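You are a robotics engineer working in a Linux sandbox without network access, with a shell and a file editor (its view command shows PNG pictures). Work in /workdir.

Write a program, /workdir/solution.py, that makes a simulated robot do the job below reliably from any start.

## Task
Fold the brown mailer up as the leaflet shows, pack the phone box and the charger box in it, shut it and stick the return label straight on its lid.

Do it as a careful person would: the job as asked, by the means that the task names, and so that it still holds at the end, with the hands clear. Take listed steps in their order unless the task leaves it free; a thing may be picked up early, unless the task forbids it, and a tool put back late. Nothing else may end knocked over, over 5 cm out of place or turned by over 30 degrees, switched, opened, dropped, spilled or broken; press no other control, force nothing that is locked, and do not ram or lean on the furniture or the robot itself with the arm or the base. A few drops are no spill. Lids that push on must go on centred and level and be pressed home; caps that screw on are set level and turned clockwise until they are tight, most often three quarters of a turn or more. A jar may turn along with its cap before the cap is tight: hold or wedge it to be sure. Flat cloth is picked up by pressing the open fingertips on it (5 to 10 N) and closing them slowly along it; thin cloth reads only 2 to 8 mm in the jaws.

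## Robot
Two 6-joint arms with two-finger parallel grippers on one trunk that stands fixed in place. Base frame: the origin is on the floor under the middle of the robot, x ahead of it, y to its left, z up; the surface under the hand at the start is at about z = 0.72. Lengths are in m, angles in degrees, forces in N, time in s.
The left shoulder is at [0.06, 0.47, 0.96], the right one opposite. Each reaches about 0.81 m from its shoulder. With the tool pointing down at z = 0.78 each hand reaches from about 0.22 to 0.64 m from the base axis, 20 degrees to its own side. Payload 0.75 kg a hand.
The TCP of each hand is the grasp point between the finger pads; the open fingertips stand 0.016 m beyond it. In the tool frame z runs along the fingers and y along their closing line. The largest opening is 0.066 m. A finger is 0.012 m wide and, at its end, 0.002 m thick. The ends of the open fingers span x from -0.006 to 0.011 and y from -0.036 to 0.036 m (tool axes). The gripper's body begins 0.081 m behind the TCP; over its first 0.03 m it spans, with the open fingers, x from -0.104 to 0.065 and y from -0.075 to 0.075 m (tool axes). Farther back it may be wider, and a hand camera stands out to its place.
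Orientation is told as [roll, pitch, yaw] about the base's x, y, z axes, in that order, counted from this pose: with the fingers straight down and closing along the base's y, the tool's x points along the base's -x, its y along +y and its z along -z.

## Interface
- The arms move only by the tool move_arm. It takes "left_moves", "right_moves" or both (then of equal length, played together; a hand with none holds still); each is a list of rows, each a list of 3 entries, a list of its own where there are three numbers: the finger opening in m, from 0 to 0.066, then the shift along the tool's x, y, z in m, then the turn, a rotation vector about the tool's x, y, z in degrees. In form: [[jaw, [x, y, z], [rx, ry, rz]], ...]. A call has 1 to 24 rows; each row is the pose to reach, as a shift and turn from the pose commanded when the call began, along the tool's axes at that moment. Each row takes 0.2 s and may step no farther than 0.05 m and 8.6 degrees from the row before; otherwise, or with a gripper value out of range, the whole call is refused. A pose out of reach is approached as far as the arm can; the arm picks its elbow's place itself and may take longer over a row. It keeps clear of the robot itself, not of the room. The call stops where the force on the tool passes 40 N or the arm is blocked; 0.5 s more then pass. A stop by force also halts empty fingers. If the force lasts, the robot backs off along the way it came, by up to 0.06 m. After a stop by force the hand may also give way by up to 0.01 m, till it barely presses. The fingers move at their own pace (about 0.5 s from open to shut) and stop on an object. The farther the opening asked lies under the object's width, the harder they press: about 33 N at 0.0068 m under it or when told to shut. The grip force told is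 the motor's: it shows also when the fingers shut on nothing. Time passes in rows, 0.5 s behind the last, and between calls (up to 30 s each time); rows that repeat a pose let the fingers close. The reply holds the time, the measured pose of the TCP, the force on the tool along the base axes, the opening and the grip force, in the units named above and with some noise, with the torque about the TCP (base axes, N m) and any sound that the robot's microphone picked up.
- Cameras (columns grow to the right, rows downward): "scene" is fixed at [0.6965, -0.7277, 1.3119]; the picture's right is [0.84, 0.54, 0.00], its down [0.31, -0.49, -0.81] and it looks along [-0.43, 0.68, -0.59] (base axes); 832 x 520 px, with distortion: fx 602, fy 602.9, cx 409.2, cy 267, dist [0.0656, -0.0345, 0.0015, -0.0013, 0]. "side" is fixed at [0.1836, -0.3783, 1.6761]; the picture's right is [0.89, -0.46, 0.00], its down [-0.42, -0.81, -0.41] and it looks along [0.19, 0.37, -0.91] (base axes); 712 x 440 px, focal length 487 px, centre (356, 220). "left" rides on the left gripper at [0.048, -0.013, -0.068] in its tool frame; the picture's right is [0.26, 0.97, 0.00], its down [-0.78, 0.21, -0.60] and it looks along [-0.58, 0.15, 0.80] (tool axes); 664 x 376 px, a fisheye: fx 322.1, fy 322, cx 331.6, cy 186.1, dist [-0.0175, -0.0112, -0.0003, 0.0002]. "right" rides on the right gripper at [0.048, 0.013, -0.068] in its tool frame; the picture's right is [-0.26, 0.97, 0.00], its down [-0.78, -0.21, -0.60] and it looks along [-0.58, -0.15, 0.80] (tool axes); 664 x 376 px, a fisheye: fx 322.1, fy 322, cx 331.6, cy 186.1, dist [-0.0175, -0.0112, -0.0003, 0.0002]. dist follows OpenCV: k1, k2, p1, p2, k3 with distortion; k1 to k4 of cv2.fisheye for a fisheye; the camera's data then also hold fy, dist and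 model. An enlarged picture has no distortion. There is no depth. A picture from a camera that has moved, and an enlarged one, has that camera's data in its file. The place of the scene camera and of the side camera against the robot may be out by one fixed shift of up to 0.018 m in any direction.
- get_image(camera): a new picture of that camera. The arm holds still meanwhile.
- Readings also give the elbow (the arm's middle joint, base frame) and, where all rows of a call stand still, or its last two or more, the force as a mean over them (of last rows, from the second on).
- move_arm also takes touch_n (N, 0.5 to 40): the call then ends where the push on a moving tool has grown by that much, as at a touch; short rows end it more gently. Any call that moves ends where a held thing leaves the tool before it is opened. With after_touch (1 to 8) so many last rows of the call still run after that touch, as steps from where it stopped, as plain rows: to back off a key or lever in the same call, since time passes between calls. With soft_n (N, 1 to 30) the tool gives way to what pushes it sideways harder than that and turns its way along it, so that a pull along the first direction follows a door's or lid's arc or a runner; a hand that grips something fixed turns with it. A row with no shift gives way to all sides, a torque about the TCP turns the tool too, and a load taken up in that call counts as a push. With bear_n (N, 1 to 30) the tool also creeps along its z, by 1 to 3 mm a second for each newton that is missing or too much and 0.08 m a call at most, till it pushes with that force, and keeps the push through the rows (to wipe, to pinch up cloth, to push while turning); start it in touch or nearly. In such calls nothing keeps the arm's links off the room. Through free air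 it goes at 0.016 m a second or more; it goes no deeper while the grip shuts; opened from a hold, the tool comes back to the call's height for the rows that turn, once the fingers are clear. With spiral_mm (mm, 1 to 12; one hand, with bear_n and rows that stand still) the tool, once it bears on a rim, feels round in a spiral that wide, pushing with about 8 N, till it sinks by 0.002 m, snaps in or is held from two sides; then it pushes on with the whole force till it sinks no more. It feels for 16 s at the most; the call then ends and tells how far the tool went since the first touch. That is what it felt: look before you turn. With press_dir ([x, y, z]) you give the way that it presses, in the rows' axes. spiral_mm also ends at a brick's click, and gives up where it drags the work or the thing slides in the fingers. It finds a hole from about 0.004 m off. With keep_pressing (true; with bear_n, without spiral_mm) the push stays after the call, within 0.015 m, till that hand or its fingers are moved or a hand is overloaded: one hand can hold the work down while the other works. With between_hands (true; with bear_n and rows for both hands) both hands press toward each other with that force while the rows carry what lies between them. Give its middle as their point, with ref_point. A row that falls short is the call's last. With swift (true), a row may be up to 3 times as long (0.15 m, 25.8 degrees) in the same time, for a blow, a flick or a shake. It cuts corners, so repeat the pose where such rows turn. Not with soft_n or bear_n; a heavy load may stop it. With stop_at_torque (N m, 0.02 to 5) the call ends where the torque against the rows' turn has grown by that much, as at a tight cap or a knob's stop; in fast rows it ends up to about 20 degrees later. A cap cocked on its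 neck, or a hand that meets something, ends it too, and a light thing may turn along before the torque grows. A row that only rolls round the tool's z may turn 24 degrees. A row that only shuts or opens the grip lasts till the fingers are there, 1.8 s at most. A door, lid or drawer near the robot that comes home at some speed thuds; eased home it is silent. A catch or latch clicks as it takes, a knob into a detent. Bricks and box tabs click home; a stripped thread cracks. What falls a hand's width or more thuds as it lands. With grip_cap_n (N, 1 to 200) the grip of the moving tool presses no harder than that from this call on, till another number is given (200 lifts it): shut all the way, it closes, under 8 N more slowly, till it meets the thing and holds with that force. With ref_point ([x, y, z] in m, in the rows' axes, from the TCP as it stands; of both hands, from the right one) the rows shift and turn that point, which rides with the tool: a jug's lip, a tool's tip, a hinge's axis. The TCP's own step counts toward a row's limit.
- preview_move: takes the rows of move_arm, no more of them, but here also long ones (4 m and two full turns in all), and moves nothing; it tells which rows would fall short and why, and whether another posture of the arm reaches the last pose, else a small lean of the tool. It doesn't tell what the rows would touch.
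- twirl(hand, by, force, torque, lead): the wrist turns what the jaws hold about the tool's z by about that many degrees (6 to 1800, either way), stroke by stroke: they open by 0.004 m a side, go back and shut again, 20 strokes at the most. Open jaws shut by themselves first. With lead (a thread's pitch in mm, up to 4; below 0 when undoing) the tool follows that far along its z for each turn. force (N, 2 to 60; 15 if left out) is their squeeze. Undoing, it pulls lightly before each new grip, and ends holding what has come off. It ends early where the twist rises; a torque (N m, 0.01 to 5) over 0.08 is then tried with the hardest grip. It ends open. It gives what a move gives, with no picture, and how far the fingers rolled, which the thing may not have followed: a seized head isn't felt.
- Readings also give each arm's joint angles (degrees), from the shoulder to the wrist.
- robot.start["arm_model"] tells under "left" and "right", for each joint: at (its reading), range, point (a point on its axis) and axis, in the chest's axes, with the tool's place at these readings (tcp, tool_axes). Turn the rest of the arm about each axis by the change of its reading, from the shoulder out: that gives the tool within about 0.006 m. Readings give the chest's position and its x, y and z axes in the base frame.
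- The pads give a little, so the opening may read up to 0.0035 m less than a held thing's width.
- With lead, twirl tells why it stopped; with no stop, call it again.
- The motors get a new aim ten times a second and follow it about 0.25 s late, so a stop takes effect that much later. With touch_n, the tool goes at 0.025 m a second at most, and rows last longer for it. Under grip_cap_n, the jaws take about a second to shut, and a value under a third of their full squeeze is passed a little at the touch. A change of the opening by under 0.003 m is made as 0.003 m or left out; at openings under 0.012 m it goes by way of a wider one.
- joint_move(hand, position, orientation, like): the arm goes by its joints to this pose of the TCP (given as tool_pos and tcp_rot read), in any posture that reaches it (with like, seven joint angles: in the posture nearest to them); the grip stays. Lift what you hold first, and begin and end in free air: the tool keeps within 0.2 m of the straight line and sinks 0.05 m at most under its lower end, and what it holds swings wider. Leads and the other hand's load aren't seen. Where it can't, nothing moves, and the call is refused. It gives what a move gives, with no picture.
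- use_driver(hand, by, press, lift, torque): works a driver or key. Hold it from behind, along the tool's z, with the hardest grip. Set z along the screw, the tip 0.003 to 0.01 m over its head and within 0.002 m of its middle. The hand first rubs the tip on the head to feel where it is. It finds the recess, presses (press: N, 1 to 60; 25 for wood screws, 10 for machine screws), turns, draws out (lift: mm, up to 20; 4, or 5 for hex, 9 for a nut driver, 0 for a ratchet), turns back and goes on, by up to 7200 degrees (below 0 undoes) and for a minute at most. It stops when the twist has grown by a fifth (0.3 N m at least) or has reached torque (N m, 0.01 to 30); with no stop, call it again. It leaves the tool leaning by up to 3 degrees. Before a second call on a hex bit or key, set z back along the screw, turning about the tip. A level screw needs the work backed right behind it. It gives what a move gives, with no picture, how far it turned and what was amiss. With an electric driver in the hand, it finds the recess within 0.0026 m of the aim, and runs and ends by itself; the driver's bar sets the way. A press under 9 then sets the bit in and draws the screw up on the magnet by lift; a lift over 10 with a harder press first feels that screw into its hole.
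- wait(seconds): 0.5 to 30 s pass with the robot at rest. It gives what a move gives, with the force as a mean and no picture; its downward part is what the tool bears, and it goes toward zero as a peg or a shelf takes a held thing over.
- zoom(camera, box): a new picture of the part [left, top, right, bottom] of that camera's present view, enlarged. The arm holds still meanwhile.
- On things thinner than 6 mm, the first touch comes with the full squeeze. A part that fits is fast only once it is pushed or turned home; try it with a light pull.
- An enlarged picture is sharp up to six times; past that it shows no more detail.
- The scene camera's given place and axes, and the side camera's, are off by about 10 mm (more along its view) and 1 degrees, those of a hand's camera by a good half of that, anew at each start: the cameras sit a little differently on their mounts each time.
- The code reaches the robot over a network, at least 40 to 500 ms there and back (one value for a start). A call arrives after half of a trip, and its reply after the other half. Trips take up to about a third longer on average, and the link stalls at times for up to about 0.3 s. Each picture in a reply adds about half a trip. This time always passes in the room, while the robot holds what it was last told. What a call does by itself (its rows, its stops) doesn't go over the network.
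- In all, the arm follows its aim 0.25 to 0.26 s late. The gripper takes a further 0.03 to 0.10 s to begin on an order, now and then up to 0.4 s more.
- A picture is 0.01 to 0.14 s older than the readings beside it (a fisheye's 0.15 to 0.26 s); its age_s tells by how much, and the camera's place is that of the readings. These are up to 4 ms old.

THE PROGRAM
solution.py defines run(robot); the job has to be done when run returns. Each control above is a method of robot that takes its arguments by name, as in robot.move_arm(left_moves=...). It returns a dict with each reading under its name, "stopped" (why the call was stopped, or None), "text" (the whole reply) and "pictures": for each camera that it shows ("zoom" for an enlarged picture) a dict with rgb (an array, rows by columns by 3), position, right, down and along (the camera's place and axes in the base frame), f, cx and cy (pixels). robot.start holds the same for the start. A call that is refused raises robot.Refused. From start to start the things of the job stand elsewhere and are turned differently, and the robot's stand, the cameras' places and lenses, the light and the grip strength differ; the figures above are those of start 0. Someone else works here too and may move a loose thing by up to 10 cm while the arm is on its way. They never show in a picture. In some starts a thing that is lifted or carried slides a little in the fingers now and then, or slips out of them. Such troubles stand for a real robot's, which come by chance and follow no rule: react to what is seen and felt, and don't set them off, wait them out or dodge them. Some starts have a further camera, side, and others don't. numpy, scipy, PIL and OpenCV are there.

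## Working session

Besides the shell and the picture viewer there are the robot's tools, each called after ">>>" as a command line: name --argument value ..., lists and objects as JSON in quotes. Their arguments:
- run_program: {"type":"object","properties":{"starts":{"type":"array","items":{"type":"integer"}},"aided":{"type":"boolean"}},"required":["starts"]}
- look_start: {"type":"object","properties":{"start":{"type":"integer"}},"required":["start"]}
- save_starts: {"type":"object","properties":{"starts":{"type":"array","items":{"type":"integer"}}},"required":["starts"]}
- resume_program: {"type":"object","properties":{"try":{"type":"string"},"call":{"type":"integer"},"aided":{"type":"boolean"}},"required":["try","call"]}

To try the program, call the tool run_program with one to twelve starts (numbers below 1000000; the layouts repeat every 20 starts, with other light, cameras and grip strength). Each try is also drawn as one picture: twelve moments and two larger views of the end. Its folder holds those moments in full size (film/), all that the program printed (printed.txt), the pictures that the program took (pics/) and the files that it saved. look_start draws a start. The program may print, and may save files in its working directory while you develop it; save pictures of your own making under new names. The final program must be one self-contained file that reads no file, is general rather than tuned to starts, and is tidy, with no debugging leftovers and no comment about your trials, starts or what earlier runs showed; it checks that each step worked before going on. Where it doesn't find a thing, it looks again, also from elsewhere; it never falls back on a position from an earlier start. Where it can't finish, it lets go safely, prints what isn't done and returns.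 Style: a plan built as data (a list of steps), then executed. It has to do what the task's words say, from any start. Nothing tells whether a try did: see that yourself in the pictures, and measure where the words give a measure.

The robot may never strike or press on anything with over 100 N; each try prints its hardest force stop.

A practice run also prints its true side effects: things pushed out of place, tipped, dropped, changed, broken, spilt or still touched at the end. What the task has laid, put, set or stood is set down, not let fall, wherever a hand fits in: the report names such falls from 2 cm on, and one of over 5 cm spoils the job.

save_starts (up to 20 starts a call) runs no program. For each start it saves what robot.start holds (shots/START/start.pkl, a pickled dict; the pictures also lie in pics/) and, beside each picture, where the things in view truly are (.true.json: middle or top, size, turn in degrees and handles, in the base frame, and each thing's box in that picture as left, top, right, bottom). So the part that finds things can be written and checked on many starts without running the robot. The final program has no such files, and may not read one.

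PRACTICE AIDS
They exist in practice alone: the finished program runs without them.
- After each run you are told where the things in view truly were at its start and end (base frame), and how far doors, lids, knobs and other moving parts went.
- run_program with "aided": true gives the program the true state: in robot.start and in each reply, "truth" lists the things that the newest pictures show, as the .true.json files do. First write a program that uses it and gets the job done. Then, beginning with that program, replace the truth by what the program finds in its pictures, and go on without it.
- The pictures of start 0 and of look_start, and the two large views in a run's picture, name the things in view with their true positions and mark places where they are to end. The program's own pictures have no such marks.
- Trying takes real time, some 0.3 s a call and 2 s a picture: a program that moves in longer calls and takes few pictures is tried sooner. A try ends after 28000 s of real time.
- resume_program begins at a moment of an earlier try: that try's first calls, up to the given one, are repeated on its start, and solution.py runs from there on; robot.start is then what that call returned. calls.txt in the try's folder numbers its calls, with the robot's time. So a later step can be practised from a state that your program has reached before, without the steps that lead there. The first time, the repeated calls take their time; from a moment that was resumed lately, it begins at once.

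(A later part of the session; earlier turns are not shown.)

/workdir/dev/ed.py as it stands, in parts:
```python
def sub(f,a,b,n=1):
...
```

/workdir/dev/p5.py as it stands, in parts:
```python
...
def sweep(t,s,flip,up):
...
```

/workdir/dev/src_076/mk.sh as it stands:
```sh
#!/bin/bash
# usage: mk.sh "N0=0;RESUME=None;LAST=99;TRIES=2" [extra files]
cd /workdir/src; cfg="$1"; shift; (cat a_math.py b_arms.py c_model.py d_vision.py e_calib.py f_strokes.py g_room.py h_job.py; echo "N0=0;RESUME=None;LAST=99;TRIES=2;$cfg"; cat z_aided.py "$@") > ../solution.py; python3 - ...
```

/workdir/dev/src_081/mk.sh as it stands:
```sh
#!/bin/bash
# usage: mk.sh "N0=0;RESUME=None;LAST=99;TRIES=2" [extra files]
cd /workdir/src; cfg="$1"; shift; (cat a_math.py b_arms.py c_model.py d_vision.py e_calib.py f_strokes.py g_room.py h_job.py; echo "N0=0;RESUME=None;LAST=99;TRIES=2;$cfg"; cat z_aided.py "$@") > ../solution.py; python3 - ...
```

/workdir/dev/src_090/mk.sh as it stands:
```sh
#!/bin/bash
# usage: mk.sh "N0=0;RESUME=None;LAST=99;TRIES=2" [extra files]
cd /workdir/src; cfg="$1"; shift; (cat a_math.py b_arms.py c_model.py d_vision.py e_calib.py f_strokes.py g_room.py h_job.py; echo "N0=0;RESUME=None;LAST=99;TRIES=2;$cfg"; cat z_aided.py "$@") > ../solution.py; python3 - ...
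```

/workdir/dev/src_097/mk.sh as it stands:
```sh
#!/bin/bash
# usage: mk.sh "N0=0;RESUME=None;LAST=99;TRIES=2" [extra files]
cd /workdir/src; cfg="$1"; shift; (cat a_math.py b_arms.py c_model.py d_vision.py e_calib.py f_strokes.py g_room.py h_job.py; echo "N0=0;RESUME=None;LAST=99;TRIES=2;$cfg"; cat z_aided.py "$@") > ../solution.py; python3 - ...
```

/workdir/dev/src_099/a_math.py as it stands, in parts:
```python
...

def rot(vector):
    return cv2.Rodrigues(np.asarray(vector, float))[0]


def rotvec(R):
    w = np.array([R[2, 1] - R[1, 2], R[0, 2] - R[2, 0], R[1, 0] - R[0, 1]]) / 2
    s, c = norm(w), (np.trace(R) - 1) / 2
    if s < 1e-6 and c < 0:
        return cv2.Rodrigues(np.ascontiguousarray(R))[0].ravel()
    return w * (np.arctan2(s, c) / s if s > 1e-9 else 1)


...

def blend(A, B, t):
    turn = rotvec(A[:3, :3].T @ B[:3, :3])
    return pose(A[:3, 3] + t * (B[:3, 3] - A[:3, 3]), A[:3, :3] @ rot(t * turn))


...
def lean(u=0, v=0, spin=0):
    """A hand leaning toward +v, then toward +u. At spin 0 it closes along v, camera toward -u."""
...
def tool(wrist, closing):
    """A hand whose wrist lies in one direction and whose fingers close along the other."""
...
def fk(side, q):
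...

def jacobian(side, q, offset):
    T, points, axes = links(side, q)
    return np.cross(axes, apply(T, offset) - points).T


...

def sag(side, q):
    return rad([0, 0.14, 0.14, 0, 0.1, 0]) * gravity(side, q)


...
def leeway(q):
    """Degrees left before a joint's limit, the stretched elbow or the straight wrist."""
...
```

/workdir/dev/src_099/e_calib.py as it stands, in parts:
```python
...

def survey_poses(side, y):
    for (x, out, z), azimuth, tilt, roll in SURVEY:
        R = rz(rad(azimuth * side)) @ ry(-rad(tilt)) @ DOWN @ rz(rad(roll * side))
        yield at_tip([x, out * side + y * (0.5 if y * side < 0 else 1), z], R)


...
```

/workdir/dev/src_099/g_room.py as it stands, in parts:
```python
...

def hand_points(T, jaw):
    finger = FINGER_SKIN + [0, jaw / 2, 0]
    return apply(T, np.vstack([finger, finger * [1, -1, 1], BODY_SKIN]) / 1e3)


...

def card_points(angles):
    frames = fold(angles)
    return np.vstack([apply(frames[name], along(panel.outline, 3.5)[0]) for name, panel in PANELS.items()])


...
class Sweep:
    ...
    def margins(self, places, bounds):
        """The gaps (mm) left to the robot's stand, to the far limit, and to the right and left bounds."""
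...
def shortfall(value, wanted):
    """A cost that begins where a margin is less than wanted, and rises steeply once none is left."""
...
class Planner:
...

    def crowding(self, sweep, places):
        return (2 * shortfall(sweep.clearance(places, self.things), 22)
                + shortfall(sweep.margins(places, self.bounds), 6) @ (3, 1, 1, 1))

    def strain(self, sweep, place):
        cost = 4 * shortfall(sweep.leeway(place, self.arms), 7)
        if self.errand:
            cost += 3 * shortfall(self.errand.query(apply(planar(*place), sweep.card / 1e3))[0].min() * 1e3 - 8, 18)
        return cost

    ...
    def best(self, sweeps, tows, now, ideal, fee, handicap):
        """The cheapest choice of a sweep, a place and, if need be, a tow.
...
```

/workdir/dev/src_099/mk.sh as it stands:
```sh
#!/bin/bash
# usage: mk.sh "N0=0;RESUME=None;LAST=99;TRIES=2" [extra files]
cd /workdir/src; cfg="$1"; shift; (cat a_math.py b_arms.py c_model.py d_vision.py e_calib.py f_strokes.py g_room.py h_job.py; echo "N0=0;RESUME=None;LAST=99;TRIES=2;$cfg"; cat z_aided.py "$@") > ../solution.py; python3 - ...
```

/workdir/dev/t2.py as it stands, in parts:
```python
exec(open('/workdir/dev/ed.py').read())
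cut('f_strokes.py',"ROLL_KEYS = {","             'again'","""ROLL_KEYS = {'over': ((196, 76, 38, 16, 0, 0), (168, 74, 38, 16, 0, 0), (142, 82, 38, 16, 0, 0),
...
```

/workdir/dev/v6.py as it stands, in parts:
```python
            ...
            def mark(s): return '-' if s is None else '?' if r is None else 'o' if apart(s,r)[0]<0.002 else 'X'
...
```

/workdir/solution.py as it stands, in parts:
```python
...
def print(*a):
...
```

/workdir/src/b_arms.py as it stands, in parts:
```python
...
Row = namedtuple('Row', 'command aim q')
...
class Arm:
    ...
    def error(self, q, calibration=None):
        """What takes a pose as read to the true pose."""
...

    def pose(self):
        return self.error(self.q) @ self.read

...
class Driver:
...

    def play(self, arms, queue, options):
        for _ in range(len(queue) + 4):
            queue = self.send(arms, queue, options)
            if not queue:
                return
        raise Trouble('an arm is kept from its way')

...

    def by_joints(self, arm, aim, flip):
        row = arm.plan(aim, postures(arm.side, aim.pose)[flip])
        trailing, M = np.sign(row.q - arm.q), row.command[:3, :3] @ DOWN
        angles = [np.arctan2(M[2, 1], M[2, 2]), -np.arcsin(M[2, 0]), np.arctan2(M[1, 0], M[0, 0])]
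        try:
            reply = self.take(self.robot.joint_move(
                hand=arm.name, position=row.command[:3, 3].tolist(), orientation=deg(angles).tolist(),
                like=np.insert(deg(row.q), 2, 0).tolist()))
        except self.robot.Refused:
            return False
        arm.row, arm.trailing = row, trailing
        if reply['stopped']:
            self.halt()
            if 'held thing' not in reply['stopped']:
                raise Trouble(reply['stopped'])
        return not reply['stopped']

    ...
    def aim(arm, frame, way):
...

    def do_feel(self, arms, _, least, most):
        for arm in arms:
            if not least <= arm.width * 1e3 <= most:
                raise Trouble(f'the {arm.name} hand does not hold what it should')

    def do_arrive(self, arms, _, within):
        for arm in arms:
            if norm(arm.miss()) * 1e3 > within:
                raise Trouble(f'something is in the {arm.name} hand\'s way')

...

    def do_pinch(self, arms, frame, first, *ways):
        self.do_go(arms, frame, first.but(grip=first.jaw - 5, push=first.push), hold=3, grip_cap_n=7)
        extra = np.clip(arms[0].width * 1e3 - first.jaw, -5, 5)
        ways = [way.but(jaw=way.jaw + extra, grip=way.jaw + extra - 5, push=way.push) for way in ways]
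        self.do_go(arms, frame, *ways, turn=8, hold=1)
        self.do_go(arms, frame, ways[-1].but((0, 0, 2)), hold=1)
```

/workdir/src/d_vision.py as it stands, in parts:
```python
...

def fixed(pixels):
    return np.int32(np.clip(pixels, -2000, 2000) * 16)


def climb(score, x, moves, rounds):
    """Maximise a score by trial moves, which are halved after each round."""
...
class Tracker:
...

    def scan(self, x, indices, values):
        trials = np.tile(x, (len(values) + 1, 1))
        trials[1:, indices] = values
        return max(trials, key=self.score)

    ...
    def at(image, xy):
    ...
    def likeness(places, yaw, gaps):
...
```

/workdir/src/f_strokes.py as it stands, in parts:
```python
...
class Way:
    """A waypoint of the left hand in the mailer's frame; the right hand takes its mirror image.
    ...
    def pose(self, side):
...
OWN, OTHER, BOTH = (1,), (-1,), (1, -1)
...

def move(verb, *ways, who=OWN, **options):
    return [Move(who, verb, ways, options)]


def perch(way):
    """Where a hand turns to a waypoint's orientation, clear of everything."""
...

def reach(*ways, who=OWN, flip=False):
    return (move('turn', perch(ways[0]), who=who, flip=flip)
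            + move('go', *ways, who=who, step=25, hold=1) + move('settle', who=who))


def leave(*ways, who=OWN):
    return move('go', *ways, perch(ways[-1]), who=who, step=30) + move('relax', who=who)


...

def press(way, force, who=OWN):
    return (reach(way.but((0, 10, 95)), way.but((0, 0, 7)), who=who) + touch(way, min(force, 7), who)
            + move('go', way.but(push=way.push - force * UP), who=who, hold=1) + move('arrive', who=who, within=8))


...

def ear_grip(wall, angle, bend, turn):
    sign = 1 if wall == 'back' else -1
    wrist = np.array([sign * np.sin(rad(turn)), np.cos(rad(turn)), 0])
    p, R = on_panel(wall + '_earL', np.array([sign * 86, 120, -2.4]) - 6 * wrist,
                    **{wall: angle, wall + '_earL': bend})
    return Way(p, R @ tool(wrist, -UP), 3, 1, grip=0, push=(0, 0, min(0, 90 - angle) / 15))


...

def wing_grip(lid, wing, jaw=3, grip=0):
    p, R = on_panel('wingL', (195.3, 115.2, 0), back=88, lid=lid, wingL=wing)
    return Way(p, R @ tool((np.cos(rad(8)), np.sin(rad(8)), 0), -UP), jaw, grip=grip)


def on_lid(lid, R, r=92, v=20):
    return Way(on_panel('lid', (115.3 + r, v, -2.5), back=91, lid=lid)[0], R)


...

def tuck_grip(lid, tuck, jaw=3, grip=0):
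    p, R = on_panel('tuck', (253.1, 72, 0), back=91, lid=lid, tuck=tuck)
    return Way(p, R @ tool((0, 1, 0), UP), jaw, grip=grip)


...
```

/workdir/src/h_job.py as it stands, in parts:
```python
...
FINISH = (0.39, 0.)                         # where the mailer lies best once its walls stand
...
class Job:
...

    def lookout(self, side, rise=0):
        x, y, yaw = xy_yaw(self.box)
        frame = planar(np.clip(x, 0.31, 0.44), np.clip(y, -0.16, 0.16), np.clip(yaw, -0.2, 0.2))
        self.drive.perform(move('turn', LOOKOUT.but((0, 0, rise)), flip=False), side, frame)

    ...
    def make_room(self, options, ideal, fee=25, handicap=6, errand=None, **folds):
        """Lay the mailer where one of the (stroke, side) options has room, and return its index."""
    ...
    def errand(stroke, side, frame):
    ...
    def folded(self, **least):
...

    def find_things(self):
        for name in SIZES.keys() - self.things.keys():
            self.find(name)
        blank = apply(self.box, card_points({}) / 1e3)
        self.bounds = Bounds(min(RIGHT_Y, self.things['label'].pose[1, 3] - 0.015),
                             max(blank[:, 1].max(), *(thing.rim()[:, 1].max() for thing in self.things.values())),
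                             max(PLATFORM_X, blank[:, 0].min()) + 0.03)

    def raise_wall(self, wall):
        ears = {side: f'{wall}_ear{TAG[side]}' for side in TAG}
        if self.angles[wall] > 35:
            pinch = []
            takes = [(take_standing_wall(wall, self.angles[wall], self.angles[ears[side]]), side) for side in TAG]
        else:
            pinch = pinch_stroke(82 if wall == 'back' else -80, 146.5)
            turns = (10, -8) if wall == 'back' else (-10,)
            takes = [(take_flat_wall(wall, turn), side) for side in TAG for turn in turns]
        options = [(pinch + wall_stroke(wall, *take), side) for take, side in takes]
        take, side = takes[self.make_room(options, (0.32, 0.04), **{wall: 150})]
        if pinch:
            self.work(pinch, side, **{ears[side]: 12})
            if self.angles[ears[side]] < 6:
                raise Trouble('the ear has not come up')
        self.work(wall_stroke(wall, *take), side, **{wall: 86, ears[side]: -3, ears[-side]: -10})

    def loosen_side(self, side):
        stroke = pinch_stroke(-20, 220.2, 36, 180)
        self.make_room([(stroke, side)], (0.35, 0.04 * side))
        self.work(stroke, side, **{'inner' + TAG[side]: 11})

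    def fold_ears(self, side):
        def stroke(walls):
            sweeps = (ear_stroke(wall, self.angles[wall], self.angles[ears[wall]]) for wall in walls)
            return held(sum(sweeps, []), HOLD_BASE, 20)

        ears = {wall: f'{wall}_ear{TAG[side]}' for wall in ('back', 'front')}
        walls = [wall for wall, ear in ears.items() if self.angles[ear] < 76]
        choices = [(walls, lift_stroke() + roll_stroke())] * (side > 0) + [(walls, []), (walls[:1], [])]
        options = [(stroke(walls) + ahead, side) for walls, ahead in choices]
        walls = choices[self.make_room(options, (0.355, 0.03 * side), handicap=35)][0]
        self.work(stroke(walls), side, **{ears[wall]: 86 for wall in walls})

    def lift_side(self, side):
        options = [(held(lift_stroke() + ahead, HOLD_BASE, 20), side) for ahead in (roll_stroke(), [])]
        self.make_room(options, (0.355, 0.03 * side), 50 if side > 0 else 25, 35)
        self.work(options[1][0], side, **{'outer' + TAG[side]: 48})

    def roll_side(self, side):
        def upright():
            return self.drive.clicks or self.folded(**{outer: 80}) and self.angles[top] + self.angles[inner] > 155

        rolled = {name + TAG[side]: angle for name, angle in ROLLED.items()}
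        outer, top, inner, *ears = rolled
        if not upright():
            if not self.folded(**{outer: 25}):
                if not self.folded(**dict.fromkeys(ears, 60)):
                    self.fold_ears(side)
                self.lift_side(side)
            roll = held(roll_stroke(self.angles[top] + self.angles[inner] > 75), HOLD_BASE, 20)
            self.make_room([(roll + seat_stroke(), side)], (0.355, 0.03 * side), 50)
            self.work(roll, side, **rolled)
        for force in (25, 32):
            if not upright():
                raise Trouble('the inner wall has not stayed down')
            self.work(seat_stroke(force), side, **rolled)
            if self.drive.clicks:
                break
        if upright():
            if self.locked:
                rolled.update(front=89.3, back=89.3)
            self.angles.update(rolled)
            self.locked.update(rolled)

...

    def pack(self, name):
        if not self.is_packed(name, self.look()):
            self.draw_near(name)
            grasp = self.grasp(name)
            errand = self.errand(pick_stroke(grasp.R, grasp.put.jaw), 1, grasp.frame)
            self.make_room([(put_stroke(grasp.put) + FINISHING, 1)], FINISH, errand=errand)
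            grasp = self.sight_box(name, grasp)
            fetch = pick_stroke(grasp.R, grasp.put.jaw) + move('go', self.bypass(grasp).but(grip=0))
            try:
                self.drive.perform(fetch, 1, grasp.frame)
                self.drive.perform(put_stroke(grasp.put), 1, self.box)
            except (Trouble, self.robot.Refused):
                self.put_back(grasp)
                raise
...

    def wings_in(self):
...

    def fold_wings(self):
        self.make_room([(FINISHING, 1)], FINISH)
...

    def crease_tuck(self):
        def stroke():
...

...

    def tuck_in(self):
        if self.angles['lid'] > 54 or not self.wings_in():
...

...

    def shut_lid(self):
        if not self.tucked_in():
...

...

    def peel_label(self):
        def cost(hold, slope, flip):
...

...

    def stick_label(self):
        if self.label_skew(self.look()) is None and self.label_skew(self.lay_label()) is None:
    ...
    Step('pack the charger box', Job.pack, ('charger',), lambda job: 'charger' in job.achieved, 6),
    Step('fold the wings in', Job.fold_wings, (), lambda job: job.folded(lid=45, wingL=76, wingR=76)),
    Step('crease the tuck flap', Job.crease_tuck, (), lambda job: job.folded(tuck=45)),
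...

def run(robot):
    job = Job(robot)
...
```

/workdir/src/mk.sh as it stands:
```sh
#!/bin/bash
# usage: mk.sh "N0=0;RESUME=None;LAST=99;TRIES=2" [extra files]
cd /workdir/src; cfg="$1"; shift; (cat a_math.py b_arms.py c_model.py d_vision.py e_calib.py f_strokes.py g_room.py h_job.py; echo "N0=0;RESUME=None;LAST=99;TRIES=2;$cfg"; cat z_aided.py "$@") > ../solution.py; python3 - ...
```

```bash
cd /workdir; cat > /tmp/e.py <<'EOF'
exec(open('/workdir/dev/ed.py').read())
sub('h_job.py','job.folded(lid=45, wingL=76, wingR=76)','job.folded(lid=45) and job.wings_in()')
EOF
python3 /tmp/e.py; cd src; cat > final.sh <<'EOF'
#!/bin/bash
cd /workdir/src; cat a_math.py b_arms.py c_model.py d_vision.py e_calib.py f_strokes.py g_room.py h_job.py | sed -e :a -e '/^\n*$/{$d;N;ba' -e '}' > ../solution.py; python3 -m py_compile ../solution.py
EOF
chmod +x final.sh; awk 'length>120{print FILENAME":"FNR": "$0}' [a-h]_*.py; cat [a-h]_*.py > /tmp/all.py; python3 -m pyflakes /tmp/all.py 2>&1 | head; python3 - <<'EOF'
import re,ast
s=open('/tmp/all.py').read(); t=ast.parse(s)
names=set()
for n in ast.walk(t):
    if isinstance(n,(ast.FunctionDef,ast.ClassDef)): names.add(n.name)
for n in t.body:
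    if isinstance(n,ast.Assign):
        for x in ast.walk(n.targets[0]):
            if isinstance(x,ast.Name): names.add(x.id)
print([n for n in names if len(re.findall(r'\b'+n+r'\b',s))<2])
print([n.name for n in ast.walk(t) if isinstance(n,(ast.FunctionDef,ast.ClassDef)) and not ast.get_docstring(n)])
EOF
```

```text
b_arms.py:230:         self.play([arm], [[Row(fk(arm.side, q), aim._replace(pose=arm.error(q) @ fk(arm.side, q)), q)] for q in path], {})
d_vision.py:308:                 contrast = at(qualities[mark.quality], points - gap * normals) - at(qualities[mark.quality], points + gap * normals)
d_vision.py:315:     seeds = seeds[(at(warmth, seeds) < -0.08) if marks[0].quality == 'blue' else (at(warmth, seeds) < 0.1) & (at(light, seeds) > 0.55)]
d_vision.py:323:     fits = [climb(lambda x: likeness(x[None, :2], x[2], (1.2, 3))[0], np.array(guess[1:]), np.diag([0.002, 0.002, 0.04]), 5)
f_strokes.py:460:     dabs = [Way((0, v + across, 61), lean(0, 15, 270), jaw) for jaw, across in ((18, 15), (18, -15), (58, -15), (58, 15))]
h_job.py:138:         return 4 * shortfall(sweep.leeway(place, self.arms), 7) + 3 * shortfall(sweep.margins(place[None], self.bounds)[0, 0], 8)
h_job.py:217:             if not sightings or min(sum(view.arm is arm for view, _ in sightings) for arm in self.arms.values()) < least:
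h_job.py:443:         self.flips = [(False, True), (True, False)][self.make_room(options, FINISH, errand=self.errand(peel, -1, frame))]
python3.13: No module named pyflakes
['do_dwell', 'do_turn', 'run', 'do_if', 'do_ground', 'do_feel', 'do_arrive', 'do_relax', 'do_pinch', 'do_settle']
['unit', 'rot', 'rotvec', 'rx', 'ry', 'rz', 'pose', 'inv', 'apply', 'twist', 'blend', 'planar', 'xy_yaw', 'shoulder', 'fk', 'jacobian', 'sag', 'camera_pose', 'sample', 'between', 'fixed', 'rectangle', 'best_spot', 'survey_poses', 'move', 'reach', 'leave', 'press', 'release', 'mirrored', 'ear_grip', 'holding', 'wing_grip', 'on_lid', 'tuck_grip', 'hand_points', 'card_points', 'run', '__init__', 'update', 'pose', 'relax', '__init__', 'take', 'play', 'by_joints', 'wait', 'aim', 'do_go', 'do_turn', 'do_settle', 'do_relax', 'do_dwell', 'do_feel', 'do_arrive', 'do_if', 'do_pinch', 'whole', '__init__', 'pose', '__init__', 'owner', '__init__', 'unpack', 'matches', 'score', 'scan', 'refine', 'pixels', 'errors', 'across', 'at', 'likeness', 'unpack', 'misses', '__init__', 'offset', 'pose', 'way', 'squeeze', 'draw', 'take', 'let_go', 'rim', 'height', '__init__', 'crowding', 'strain', 'cost', '__init__', 'lookout', 'both_views', 'note', 'inside', 'errand', 'folded', 'find_things', 'raise_wall', 'loosen_side', 'fold_ears', 'lift_side', 'roll_side', 'grasp', 'is_packed', 'pack', 'wings_in', 'fold_wings', 'crease_tuck', 'tuck_in', 'tucked_in', 'shut_lid', 'peel_label', 'stick_label', 'extent', 'plan', 'go', 'is_high', 'gap', 'stroke', 'upright', 'stroke', 'cost']
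```

```bash
cd /workdir; cat > /tmp/e.py <<'EOF'
exec(open('/workdir/dev/ed.py').read())
sub('b_arms.py','''        self.play([arm], [[Row(fk(arm.side, q), aim._replace(pose=arm.error(q) @ fk(arm.side, q)), q)] for q in path], {})
''','''        rows = [Row(fk(arm.side, q), aim._replace(pose=arm.error(q) @ fk(arm.side, q)), q) for q in path]
        self.play([arm], [[row] for row in rows], {})
''')
sub('d_vision.py','''                contrast = at(qualities[mark.quality], points - gap * normals) - at(qualities[mark.quality], points + gap * normals)
                contrast *= at(clear, points - (gap + 3) * normals)
''','''                within, without = (at(qualities[mark.quality], points + d * normals) for d in (-gap, gap))
                contrast = (within - without) * at(clear, points - (gap + 3) * normals)
''')
sub('d_vision.py','''    seeds = seeds[(at(warmth, seeds) < -0.08) if marks[0].quality == 'blue' else (at(warmth, seeds) < 0.1) & (at(light, seeds) > 0.55)]
''','''    blue, white = at(warmth, seeds) < -0.08, (at(warmth, seeds) < 0.1) & (at(light, seeds) > 0.55)
    seeds = seeds[blue if marks[0].quality == 'blue' else white]
''')
sub('d_vision.py','''    fits = [climb(lambda x: likeness(x[None, :2], x[2], (1.2, 3))[0], np.array(guess[1:]), np.diag([0.002, 0.002, 0.04]), 5)
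''','''    moves = np.diag([0.002, 0.002, 0.04])
    fits = [climb(lambda x: likeness(x[None, :2], x[2], (1.2, 3))[0], np.array(guess[1:]), moves, 5)
''')
sub('f_strokes.py','''    dabs = [Way((0, v + across, 61), lean(0, 15, 270), jaw) for jaw, across in ((18, 15), (18, -15), (58, -15), (58, 15))]
''','''    dabs = [Way((0, v + across, 61), lean(0, 15, 270), jaw)
            for jaw, across in ((18, 15), (18, -15), (58, -15), (58, 15))]
''')
sub('h_job.py','''        return 4 * shortfall(sweep.leeway(place, self.arms), 7) + 3 * shortfall(sweep.margins(place[None], self.bounds)[0, 0], 8)
''','''        return (4 * shortfall(sweep.leeway(place, self.arms), 7)
                + 3 * shortfall(sweep.margins(place[None], self.bounds)[0, 0], 8))
''')
sub('h_job.py','''            if not sightings or min(sum(view.arm is arm for view, _ in sightings) for arm in self.arms.values()) < least:
''','''            counts = [sum(view.arm is arm for view, _ in sightings) for arm in self.arms.values()]
            if not sightings or min(counts) < least:
''')
sub('h_job.py','''        self.flips = [(False, True), (True, False)][self.make_room(options, FINISH, errand=self.errand(peel, -1, frame))]
        self.hold = hold
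''','''        flipped = bool(self.make_room(options, FINISH, errand=self.errand(peel, -1, frame)))
        self.hold, self.flips = hold, (flipped, not flipped)
''')
# docstrings
for f,head,doc in [
 ('a_math.py','def rot(vector):','The rotation matrix of a rotation vector.'),
 ('a_math.py','def rotvec(R):','The rotation vector of a rotation matrix.'),
 ('a_math.py','def blend(A, B, t):','The pose a share t of the way from A to B.'),
 ('a_math.py','def jacobian(side, q, offset):','How a point of the tool moves with each joint.'),
 ('a_math.py','def sag(side, q):','How far each joint gives way to the arm\'s weight.'),
 ('d_vision.py','def fixed(pixels):','Pixels in the fixed-point form that OpenCV draws with.'),
 ('e_calib.py','def survey_poses(side, y):','The poses from which a hand views a blank that lies at y.'),
 ('f_strokes.py','def move(verb, *ways, who=OWN, **options):','A stroke of one move. The verbs are those of the Driver; strokes are joined by adding them.'),
 ('f_strokes.py','def reach(*ways, who=OWN, flip=False):','Come in from the perch through some waypoints.'),
 ('f_strokes.py','def leave(*ways, who=OWN):','Go out through some waypoints to the perch.'),
 ('f_strokes.py','def press(way, force, who=OWN):','Come down on a surface and keep pressing on it.'),
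 ('f_strokes.py','def ear_grip(wall, angle, bend, turn):','The grip on a wall\'s ear.'),
 ('f_strokes.py','def wing_grip(lid, wing, jaw=3, grip=0):','The grip on a wing of the lid.'),
 ('f_strokes.py','def on_lid(lid, R, r=92, v=20):','The fingertips on the outside of the lid, r from its hinge.'),
 ('f_strokes.py','def tuck_grip(lid, tuck, jaw=3, grip=0):','The grip on the end of the tuck flap.'),
 ('g_room.py','def hand_points(T, jaw):','Points on the surface of a hand at a pose.'),
 ('g_room.py','def card_points(angles):','Points on the outlines of the folded panels, in the mailer\'s frame.'),
 ('h_job.py','def run(robot):','Carry out the plan, and say what is left undone.'),
 ]:
    sub(f,head+'\n',head+'\n    """'+doc+'"""\n')
for f,head,doc in [
 ('b_arms.py','    def pose(self):','The true pose of the tool.'),
 ('b_arms.py','    def play(self, arms, queue, options):','Play rows in as many calls as they need.'),
 ('b_arms.py','    def by_joints(self, arm, aim, flip):','Try one joint move to an aim, and tell whether it got there.'),
 ('b_arms.py','    def do_feel(self, arms, _, least, most):','Check the width (mm) of what the fingers hold.'),
 ('b_arms.py','    def do_arrive(self, arms, _, within):','Check that the fingertips have got to their aim.'),
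 ('b_arms.py','    def do_pinch(self, arms, frame, first, *ways):','Close gently on an edge, and follow the waypoints with the opening that was felt.'),
 ('d_vision.py','    def scan(self, x, indices, values):','The best state with these entries set to any of the values.'),
 ('g_room.py','    def crowding(self, sweep, places):','The cost, at each place, of coming near to things and bounds.'),
 ('g_room.py','    def strain(self, sweep, place):','The cost of coming near to the arms\' limits, or into the way of the errand.'),
 ('h_job.py','    def lookout(self, side, rise=0):','Bring a hand to where it is out of the way and its camera sees the mailer.'),
 ('h_job.py','    def find_things(self):','Find the boxes and the label, and from their places the free part of the table.'),
 ('h_job.py','    def raise_wall(self, wall):','Pinch an ear of a wall up, and raise the wall by it.'),
 ('h_job.py','    def loosen_side(self, side):','Bend the edge of a flat side up, so that a finger fits under it.'),
 ('h_job.py','    def fold_ears(self, side):','Fold in those ears of one side that still stand out.'),
 ('h_job.py','    def lift_side(self, side):','Raise a side from the table.'),
 ('h_job.py','    def roll_side(self, side):','Roll a side over its ears, and press its tabs home.'),
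 ('h_job.py','    def pack(self, name):','Set a box down in the mailer, and see that it lies there.'),
 ('h_job.py','    def fold_wings(self):','Fold the wings in and lower the lid; a lid that came down without them is raised first.'),
 ('h_job.py','    def crease_tuck(self):','Crease the tuck flap, with the wings in.'),
 ('h_job.py','    def tuck_in(self):','Steer the tuck flap in behind the front wall.'),
 ('h_job.py','    def shut_lid(self):','Press the lid home, once its flap is in.'),
 ('h_job.py','    def peel_label(self):','Take the label from the feeder, by the grip that suits the right arm best.'),
 ('h_job.py','    def stick_label(self):','Lay the label on the lid, press it on and see how straight it lies.'),
 ]:
    sub(f,head+'\n',head+'\n        """'+doc+'"""\n')
EOF
python3 /tmp/e.py; cd src; awk 'length>120{print FILENAME":"FNR": "$0}' [a-h]_*.py; grep -n "True pose\|The true pose of the tool" -B2 b_arms.py; cd ..; ./dev/fk.sh 35 2>&1 | tail -25
```

```text
59-
60-    def pose(self):
61:        """The true pose of the tool."""
 0 cpu 11  13:T0[37 o0 440,20,-4 g62 m37P l5] | tows 7
 1 cpu 11  3:T0!112Sc(-120,-0)T0 13:Sc(67,0) | tows 7
 2 cpu 11  3:T0Sp(50,40)T0[48 o1 325,20,8 g2 m4P l10] | tows 8
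 3 cpu 22  2:T4!28Sc(-70,20)T4 6:T0[44 o0 405,170,4 g22 m47F l4] 10:T0[41 o0 350,110,-4 g12 m15P l7] 13:Sc(79,0) | tows 8
 4 cpu 10  | tows 8
 5 cpu 9  | tows 6
 6 cpu 15  2:T6!28Sc(-10,40)T6 6:T0[44 o1 330,-30,-12 g2 m8P l15] | tows 6
 7 cpu 9  | tows 5
 8 cpu 9  3:[81 o0 330,10,-12 g4 m9P l-0]Sc(130,-40)T0 | tows 4
 9 cpu 9  | tows 5
10 cpu 10  13:Sc(-58,40)T0T0 | tows 8
11 cpu 8  | tows 4
12 cpu 8  | tows 6
13 cpu 11  3:T0[40 o0 325,50,-12 g8 m4P l10] 6:T0!58Sc(-170,-0)T0 13:Sc(57,0) | tows 8
14 cpu 11  | tows 9
15 cpu 8  | tows 5
16 cpu 8  | tows 4
17 cpu 13  3:T0Sc(-150,-0)T0 13:Sc(76,0) | tows 7
18 cpu 16  3:T0!71Sc(-110,-0)T0[86 o2 320,-30,-8 g2 m-1P l9] 12:T0[112 o0 400,-30,16 g28 m6P l-1] 13:Sc(75,0) | tows 7
19 cpu 11  3:T0Sp(70,-0)T0 | tows 8
```

```bash
cd /workdir/src; ./mk.sh "TRIES=6"
```

```text
(no output)
```

>>> run_program --starts '[100,106,108,119,110,102,104,105,107,109]' --aided true

```text
start 100: the program ran to its end; ended at 1374 s after 819 calls; force stops 0; side effects: none; picture: runs/102_start100/film.png
truly, at the start (base frame, m): brown mailer middle [0.232, -0.017, 0.721], turned -86.0 degrees; phone box middle [0.59, 0.134, 0.729], turned -25.0 degrees; brown mailer inside top [0.236, -0.017, 0.723], turned -86.0 degrees; charger box middle [0.458, 0.197, 0.729], turned -1.0 degrees; return label middle [0.398, -0.395, 0.795], turned -94.0 degrees; brown mailer left back ear middle [0.309, 0.108, 0.721], turned to 0.0 degrees (shut 90.0, open 0.0); brown mailer left lid wing middle [0.396, 0.102, 0.721], turned to 0.0 degrees (shut 90.0, open 0.0); brown mailer left outer wall middle [0.224, 0.111, 0.721], turned to -0.0 degrees (shut 90.0, open 0.0); brown mailer left wall top middle [0.221, 0.144, 0.721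], turned to 0.0 degrees (shut 90.0, open 0.0); brown mailer left inner wall middle [0.219, 0.176, 0.721], turned to 0.0 degrees (shut 90.0, open 0.0); brown mailer back wall middle [0.318, -0.011, 0.721], turned to -0.0 degrees (shut 90.0, open 0.0); brown mailer lid middle [0.402, -0.006, 0.721], turned to -0.0 degrees (shut 90.0, open 0.0); brown mailer left front ear middle [0.14, 0.097, 0.721], turned to -0.0 degrees (shut 90.0, open 0.0); brown mailer tuck flap middle [0.482, -0.001, 0.721], turned to -0.0 degrees (shut 90.0, open 0.0); brown mailer right back ear middle [0.324, -0.131, 0.721], turned to 0.0 degrees (shut 90.0, open 0.0); brown mailer right lid wing middle [0.41, -0.114, 0.721], turned to 0.0 degrees (shut 90.0, open 0.0)
truly, at the end (base frame, m): brown mailer middle [0.427, 0.025, 0.721], turned -98.0 degrees; phone box middle [0.435, 0.023, 0.732], turned -99.0 degrees; brown mailer inside top [0.431, 0.024, 0.723], turned -98.0 degrees; charger box middle [0.426, 0.026, 0.75], turned -97.0 degrees; return label middle [0.425, 0.002, 0.781], turned -99.0 degrees; brown mailer right wall top middle [0.414, -0.07, 0.78], turned to 93.4 degrees (shut 90.0, open 0.0); brown mailer left wall top middle [0.441, 0.119, 0.781], turned to 88.9 degrees (shut 90.0, open 0.0); brown mailer right outer wall middle [0.413, -0.073, 0.751], turned to 89.5 degrees (shut 90.0, open 0.0); brown mailer left outer wall middle [0.441, 0.122, 0.751], turned to 89.5 degrees (shut 90.0, open 0.0); brown mailer right lid wing middle [0.415, -0.062, 0.756], turned to 88.9 degrees (shut 90.0, open 0.0); brown mailer right inner wall middle [0.414, -0.066, 0.751], turned to 85.9 degrees (shut 90.0, open 0.0); brown mailer right back ear middle [0.444, -0.074, 0.749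], turned to 89.5 degrees (shut 90.0, open 0.0); brown mailer left lid wing middle [0.44, 0.111, 0.757], turned to 88.9 degrees (shut 90.0, open 0.0); brown mailer left inner wall middle [0.44, 0.115, 0.752], turned to 90.4 degrees (shut 90.0, open 0.0); brown mailer left back ear middle [0.471, 0.114, 0.749], turned to 89.5 degrees (shut 90.0, open 0.0); label feeder middle [0.441, -0.398, 0.757], turned -94.0 degrees
truly, parts that move: brown mailer left back ear turns from 90 (shut) to 0 (open) degrees: 0 at the start, -21.2 to 171.5 on the way, 89.5 at the end; brown mailer left lid wing turns from 90 (shut) to 0 (open) degrees: 0 at the start, -2.5 to 94.3 on the way, 88.9 at the end; brown mailer left outer wall turns from 90 (shut) to 0 (open) degrees: -0 at the start, -3.5 to 90.5 on the way, 89.5 at the end; brown mailer left wall top turns from 90 (shut) to 0 (open) degrees: 0 at the start, -0.7 to 97.7 on the way, 88.9 at the end; brown mailer left inner wall turns from 90 (shut) to 0 (open) degrees: 0 at the start, 0 to 110.5 on the way, 90.4 at the end; brown mailer back wall turns from 90 (shut) to 0 (open) degrees: -0 at the start, -0.3 to 91.3 on the way, 91.1 at the end; brown mailer lid turns from 90 (shut) to 0 (open) degrees: -0 at the start, -5.4 to 91.4 on the way, 91.3 at the end; brown mailer left front ear turns from 90 (shut) to 0 (open) degrees: -0 at the start, -19.3 to 165.4 on the way, 89.5 at the end
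DONE @ 819
real 863

start 106: the program ran to its end; ended at 1529 s after 864 calls; force stops 0; side effects: none; picture: runs/102_start106/film.png
truly, at the start (base frame, m): brown mailer middle [0.268, 0.11, 0.721], turned -76.0 degrees; phone box middle [0.468, 0.361, 0.729], turned -170.0 degrees; brown mailer inside top [0.272, 0.111, 0.723], turned -76.0 degrees; charger box middle [0.34, 0.324, 0.729], turned -48.0 degrees; return label middle [0.443, -0.177, 0.795], turned -80.0 degrees; brown mailer right outer wall middle [0.299, -0.014, 0.721], turned to -0.0 degrees (shut 90.0, open 0.0); brown mailer right wall top middle [0.306, -0.046, 0.721], turned to 0.0 degrees (shut 90.0, open 0.0); brown mailer right inner wall middle [0.314, -0.077, 0.721], turned to 0.0 degrees (shut 90.0, open 0.0); brown mailer right front ear middle [0.214, -0.027, 0.721], turned to -0.0 degrees (shut 90.0, open 0.0); brown mailer right back ear middle [0.379, 0.014, 0.721], turned to 0.0 degrees (shut 90.0, open 0.0); brown mailer front wall middle [0.185, 0.09, 0.721], turned to 0.0 degrees (shut 90.0, open 0.0); brown mailer back wall middle [0.352, 0.131, 0.721], turned to -0.0 degrees (shut 90.0, open 0.0); brown mailer right lid wing middle [0.46, 0.046, 0.721], turned to 0.0 degrees (shut 90.0, open 0.0); brown mailer lid middle [0.433, 0.151, 0.721], turned to -0.0 degrees (shut 90.0, open 0.0); label feeder middle [0.485, -0.17, 0.757], turned -80.0 degrees; brown mailer left lid wing middle [0.408, 0.257, 0.721], turned to 0.0 degrees (shut 90.0, open 0.0)
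truly, at the end (base frame, m): brown mailer middle [0.408, 0.036, 0.721], turned -79.0 degrees; phone box middle [0.419, 0.038, 0.732], turned 101.0 degrees; charger box middle [0.41, 0.039, 0.75], turned -79.0 degrees; return label middle [0.415, 0.016, 0.78], turned -79.0 degrees; label feeder middle [0.485, -0.169, 0.757], turned -81.0 degrees; brown mailer left wall top middle [0.391, 0.13, 0.781], turned to 90.1 degrees (shut 90.0, open 0.0); brown mailer right wall top middle [0.426, -0.057, 0.78], turned to 93.9 degrees (shut 90.0, open 0.0); brown mailer left outer wall middle [0.39, 0.133, 0.751], turned to 89.5 degrees (shut 90.0, open 0.0); brown mailer left lid wing middle [0.393, 0.122, 0.757], turned to 88.9 degrees (shut 90.0, open 0.0); brown mailer left inner wall middle [0.391, 0.126, 0.752], turned to 89.3 degrees (shut 90.0, open 0.0); brown mailer left back ear middle [0.421, 0.135, 0.749], turned to 89.5 degrees (shut 90.0, open 0.0); brown mailer right outer wall middle [0.427, -0.061, 0.751], turned to 89.5 degrees (shut 90.0, open 0.0); brown mailer right lid wing middle [0.425, -0.05, 0.756], turned to 88.9 degrees (shut 90.0, open 0.0); brown mailer right inner wall middle [0.425, -0.054, 0.751], turned to 85.4 degrees (shut 90.0, open 0.0); brown mailer right front ear middle [0.395, -0.063, 0.75], turned to 89.5 degrees (shut 90.0, open 0.0); white display middle [0.425, -0.33, 0.722], turned -90.0 degrees
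truly, parts that move: brown mailer right outer wall turns from 90 (shut) to 0 (open) degrees: -0 at the start, -3 to 90.4 on the way, 89.5 at the end; brown mailer right wall top turns from 90 (shut) to 0 (open) degrees: 0 at the start, -1.1 to 97.4 on the way, 93.9 at the end; brown mailer right inner wall turns from 90 (shut) to 0 (open) degrees: 0 at the start, 0 to 110.4 on the way, 85.4 at the end; brown mailer right front ear turns from 90 (shut) to 0 (open) degrees: -0 at the start, -26.8 to 166.5 on the way, 89.5 at the end; brown mailer right back ear turns from 90 (shut) to 0 (open) degrees: 0 at the start, -19.7 to 153 on the way, 89.5 at the end; brown mailer front wall turns from 90 (shut) to 0 (open) degrees: 0 at the start, 0 to 146 on the way, 89.3 at the end; brown mailer back wall turns from 90 (shut) to 0 (open) degrees: -0 at the start, -0.3 to 91.3 on the way, 91.1 at the end; brown mailer right lid wing turns from 90 (shut) to 0 (open) degrees: 0 at the start, -0.6 to 96.4 on the way, 88.9 at the end
DONE @ 864
real 953

start 108: the program ran to its end; ended at 1375 s after 652 calls; force stops 2, the hardest at 40 N; side effects: none; picture: runs/102_start108/film.png
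truly, at the start (base frame, m): brown mailer middle [0.291, 0.025, 0.721], turned -82.0 degrees; phone box middle [0.619, 0.236, 0.729], turned 107.0 degrees; brown mailer inside top [0.295, 0.026, 0.723], turned -82.0 degrees; charger box middle [0.382, 0.28, 0.729], turned -125.0 degrees; return label middle [0.442, -0.299, 0.795], turned -64.0 degrees; brown mailer right inner wall middle [0.318, -0.166, 0.721], turned to 0.0 degrees (shut 90.0, open 0.0); brown mailer right back ear middle [0.391, -0.082, 0.721], turned to 0.0 degrees (shut 90.0, open 0.0); brown mailer right wall top middle [0.313, -0.134, 0.721], turned to 0.0 degrees (shut 90.0, open 0.0); brown mailer right outer wall middle [0.309, -0.102, 0.721], turned to -0.0 degrees (shut 90.0, open 0.0); label feeder middle [0.481, -0.281, 0.757], turned -64.0 degrees; brown mailer right lid wing middle [0.476, -0.059, 0.721], turned to 0.0 degrees (shut 90.0, open 0.0); brown mailer right front ear middle [0.224, -0.105, 0.721], turned to -0.0 degrees (shut 90.0, open 0.0); brown mailer back wall middle [0.376, 0.037, 0.721], turned to -0.0 degrees (shut 90.0, open 0.0); brown mailer left back ear middle [0.358, 0.155, 0.721], turned to 0.0 degrees (shut 90.0, open 0.0); brown mailer left inner wall middle [0.264, 0.216, 0.721], turned to 0.0 degrees (shut 90.0, open 0.0); brown mailer left wall top middle [0.269, 0.184, 0.721], turned to 0.0 degrees (shut 90.0, open 0.0)
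truly, at the end (base frame, m): brown mailer middle [0.353, 0.011, 0.721], turned -99.0 degrees; phone box middle [0.619, 0.236, 0.729], turned 107.0 degrees; brown mailer inside top [0.356, 0.011, 0.723], turned -99.0 degrees; charger box middle [0.511, 0.237, 0.729], turned -125.0 degrees; return label middle [0.442, -0.299, 0.795], turned -64.0 degrees; brown mailer right lid wing middle [0.4, -0.107, 0.836], turned to 0.5 degrees (shut 90.0, open 0.0); brown mailer left lid wing middle [0.435, 0.108, 0.836], turned to 0.1 degrees (shut 90.0, open 0.0); brown mailer left wall top middle [0.375, 0.146, 0.771], turned to 34.9 degrees (shut 90.0, open 0.0); brown mailer left inner wall middle [0.37, 0.119, 0.784], turned to 73.3 degrees (shut 90.0, open 0.0); brown mailer right inner wall middle [0.321, -0.179, 0.727], turned to 10.4 degrees (shut 90.0, open 0.0); brown mailer right wall top middle [0.326, -0.147, 0.722], turned to -0.1 degrees (shut 90.0, open 0.0); brown mailer left outer wall middle [0.372, 0.127, 0.744], turned to 50.5 degrees (shut 90.0, open 0.0); brown mailer right back ear middle [0.37, -0.092, 0.752], turned to 81.3 degrees (shut 90.0, open 0.0); brown mailer left back ear middle [0.402, 0.1, 0.752], turned to 87.8 degrees (shut 90.0, open 0.0); brown mailer left front ear middle [0.335, 0.111, 0.751], turned to 88.2 degrees (shut 90.0, open 0.0); brown mailer right front ear middle [0.303, -0.078, 0.751], turned to 87.6 degrees (shut 90.0, open 0.0)
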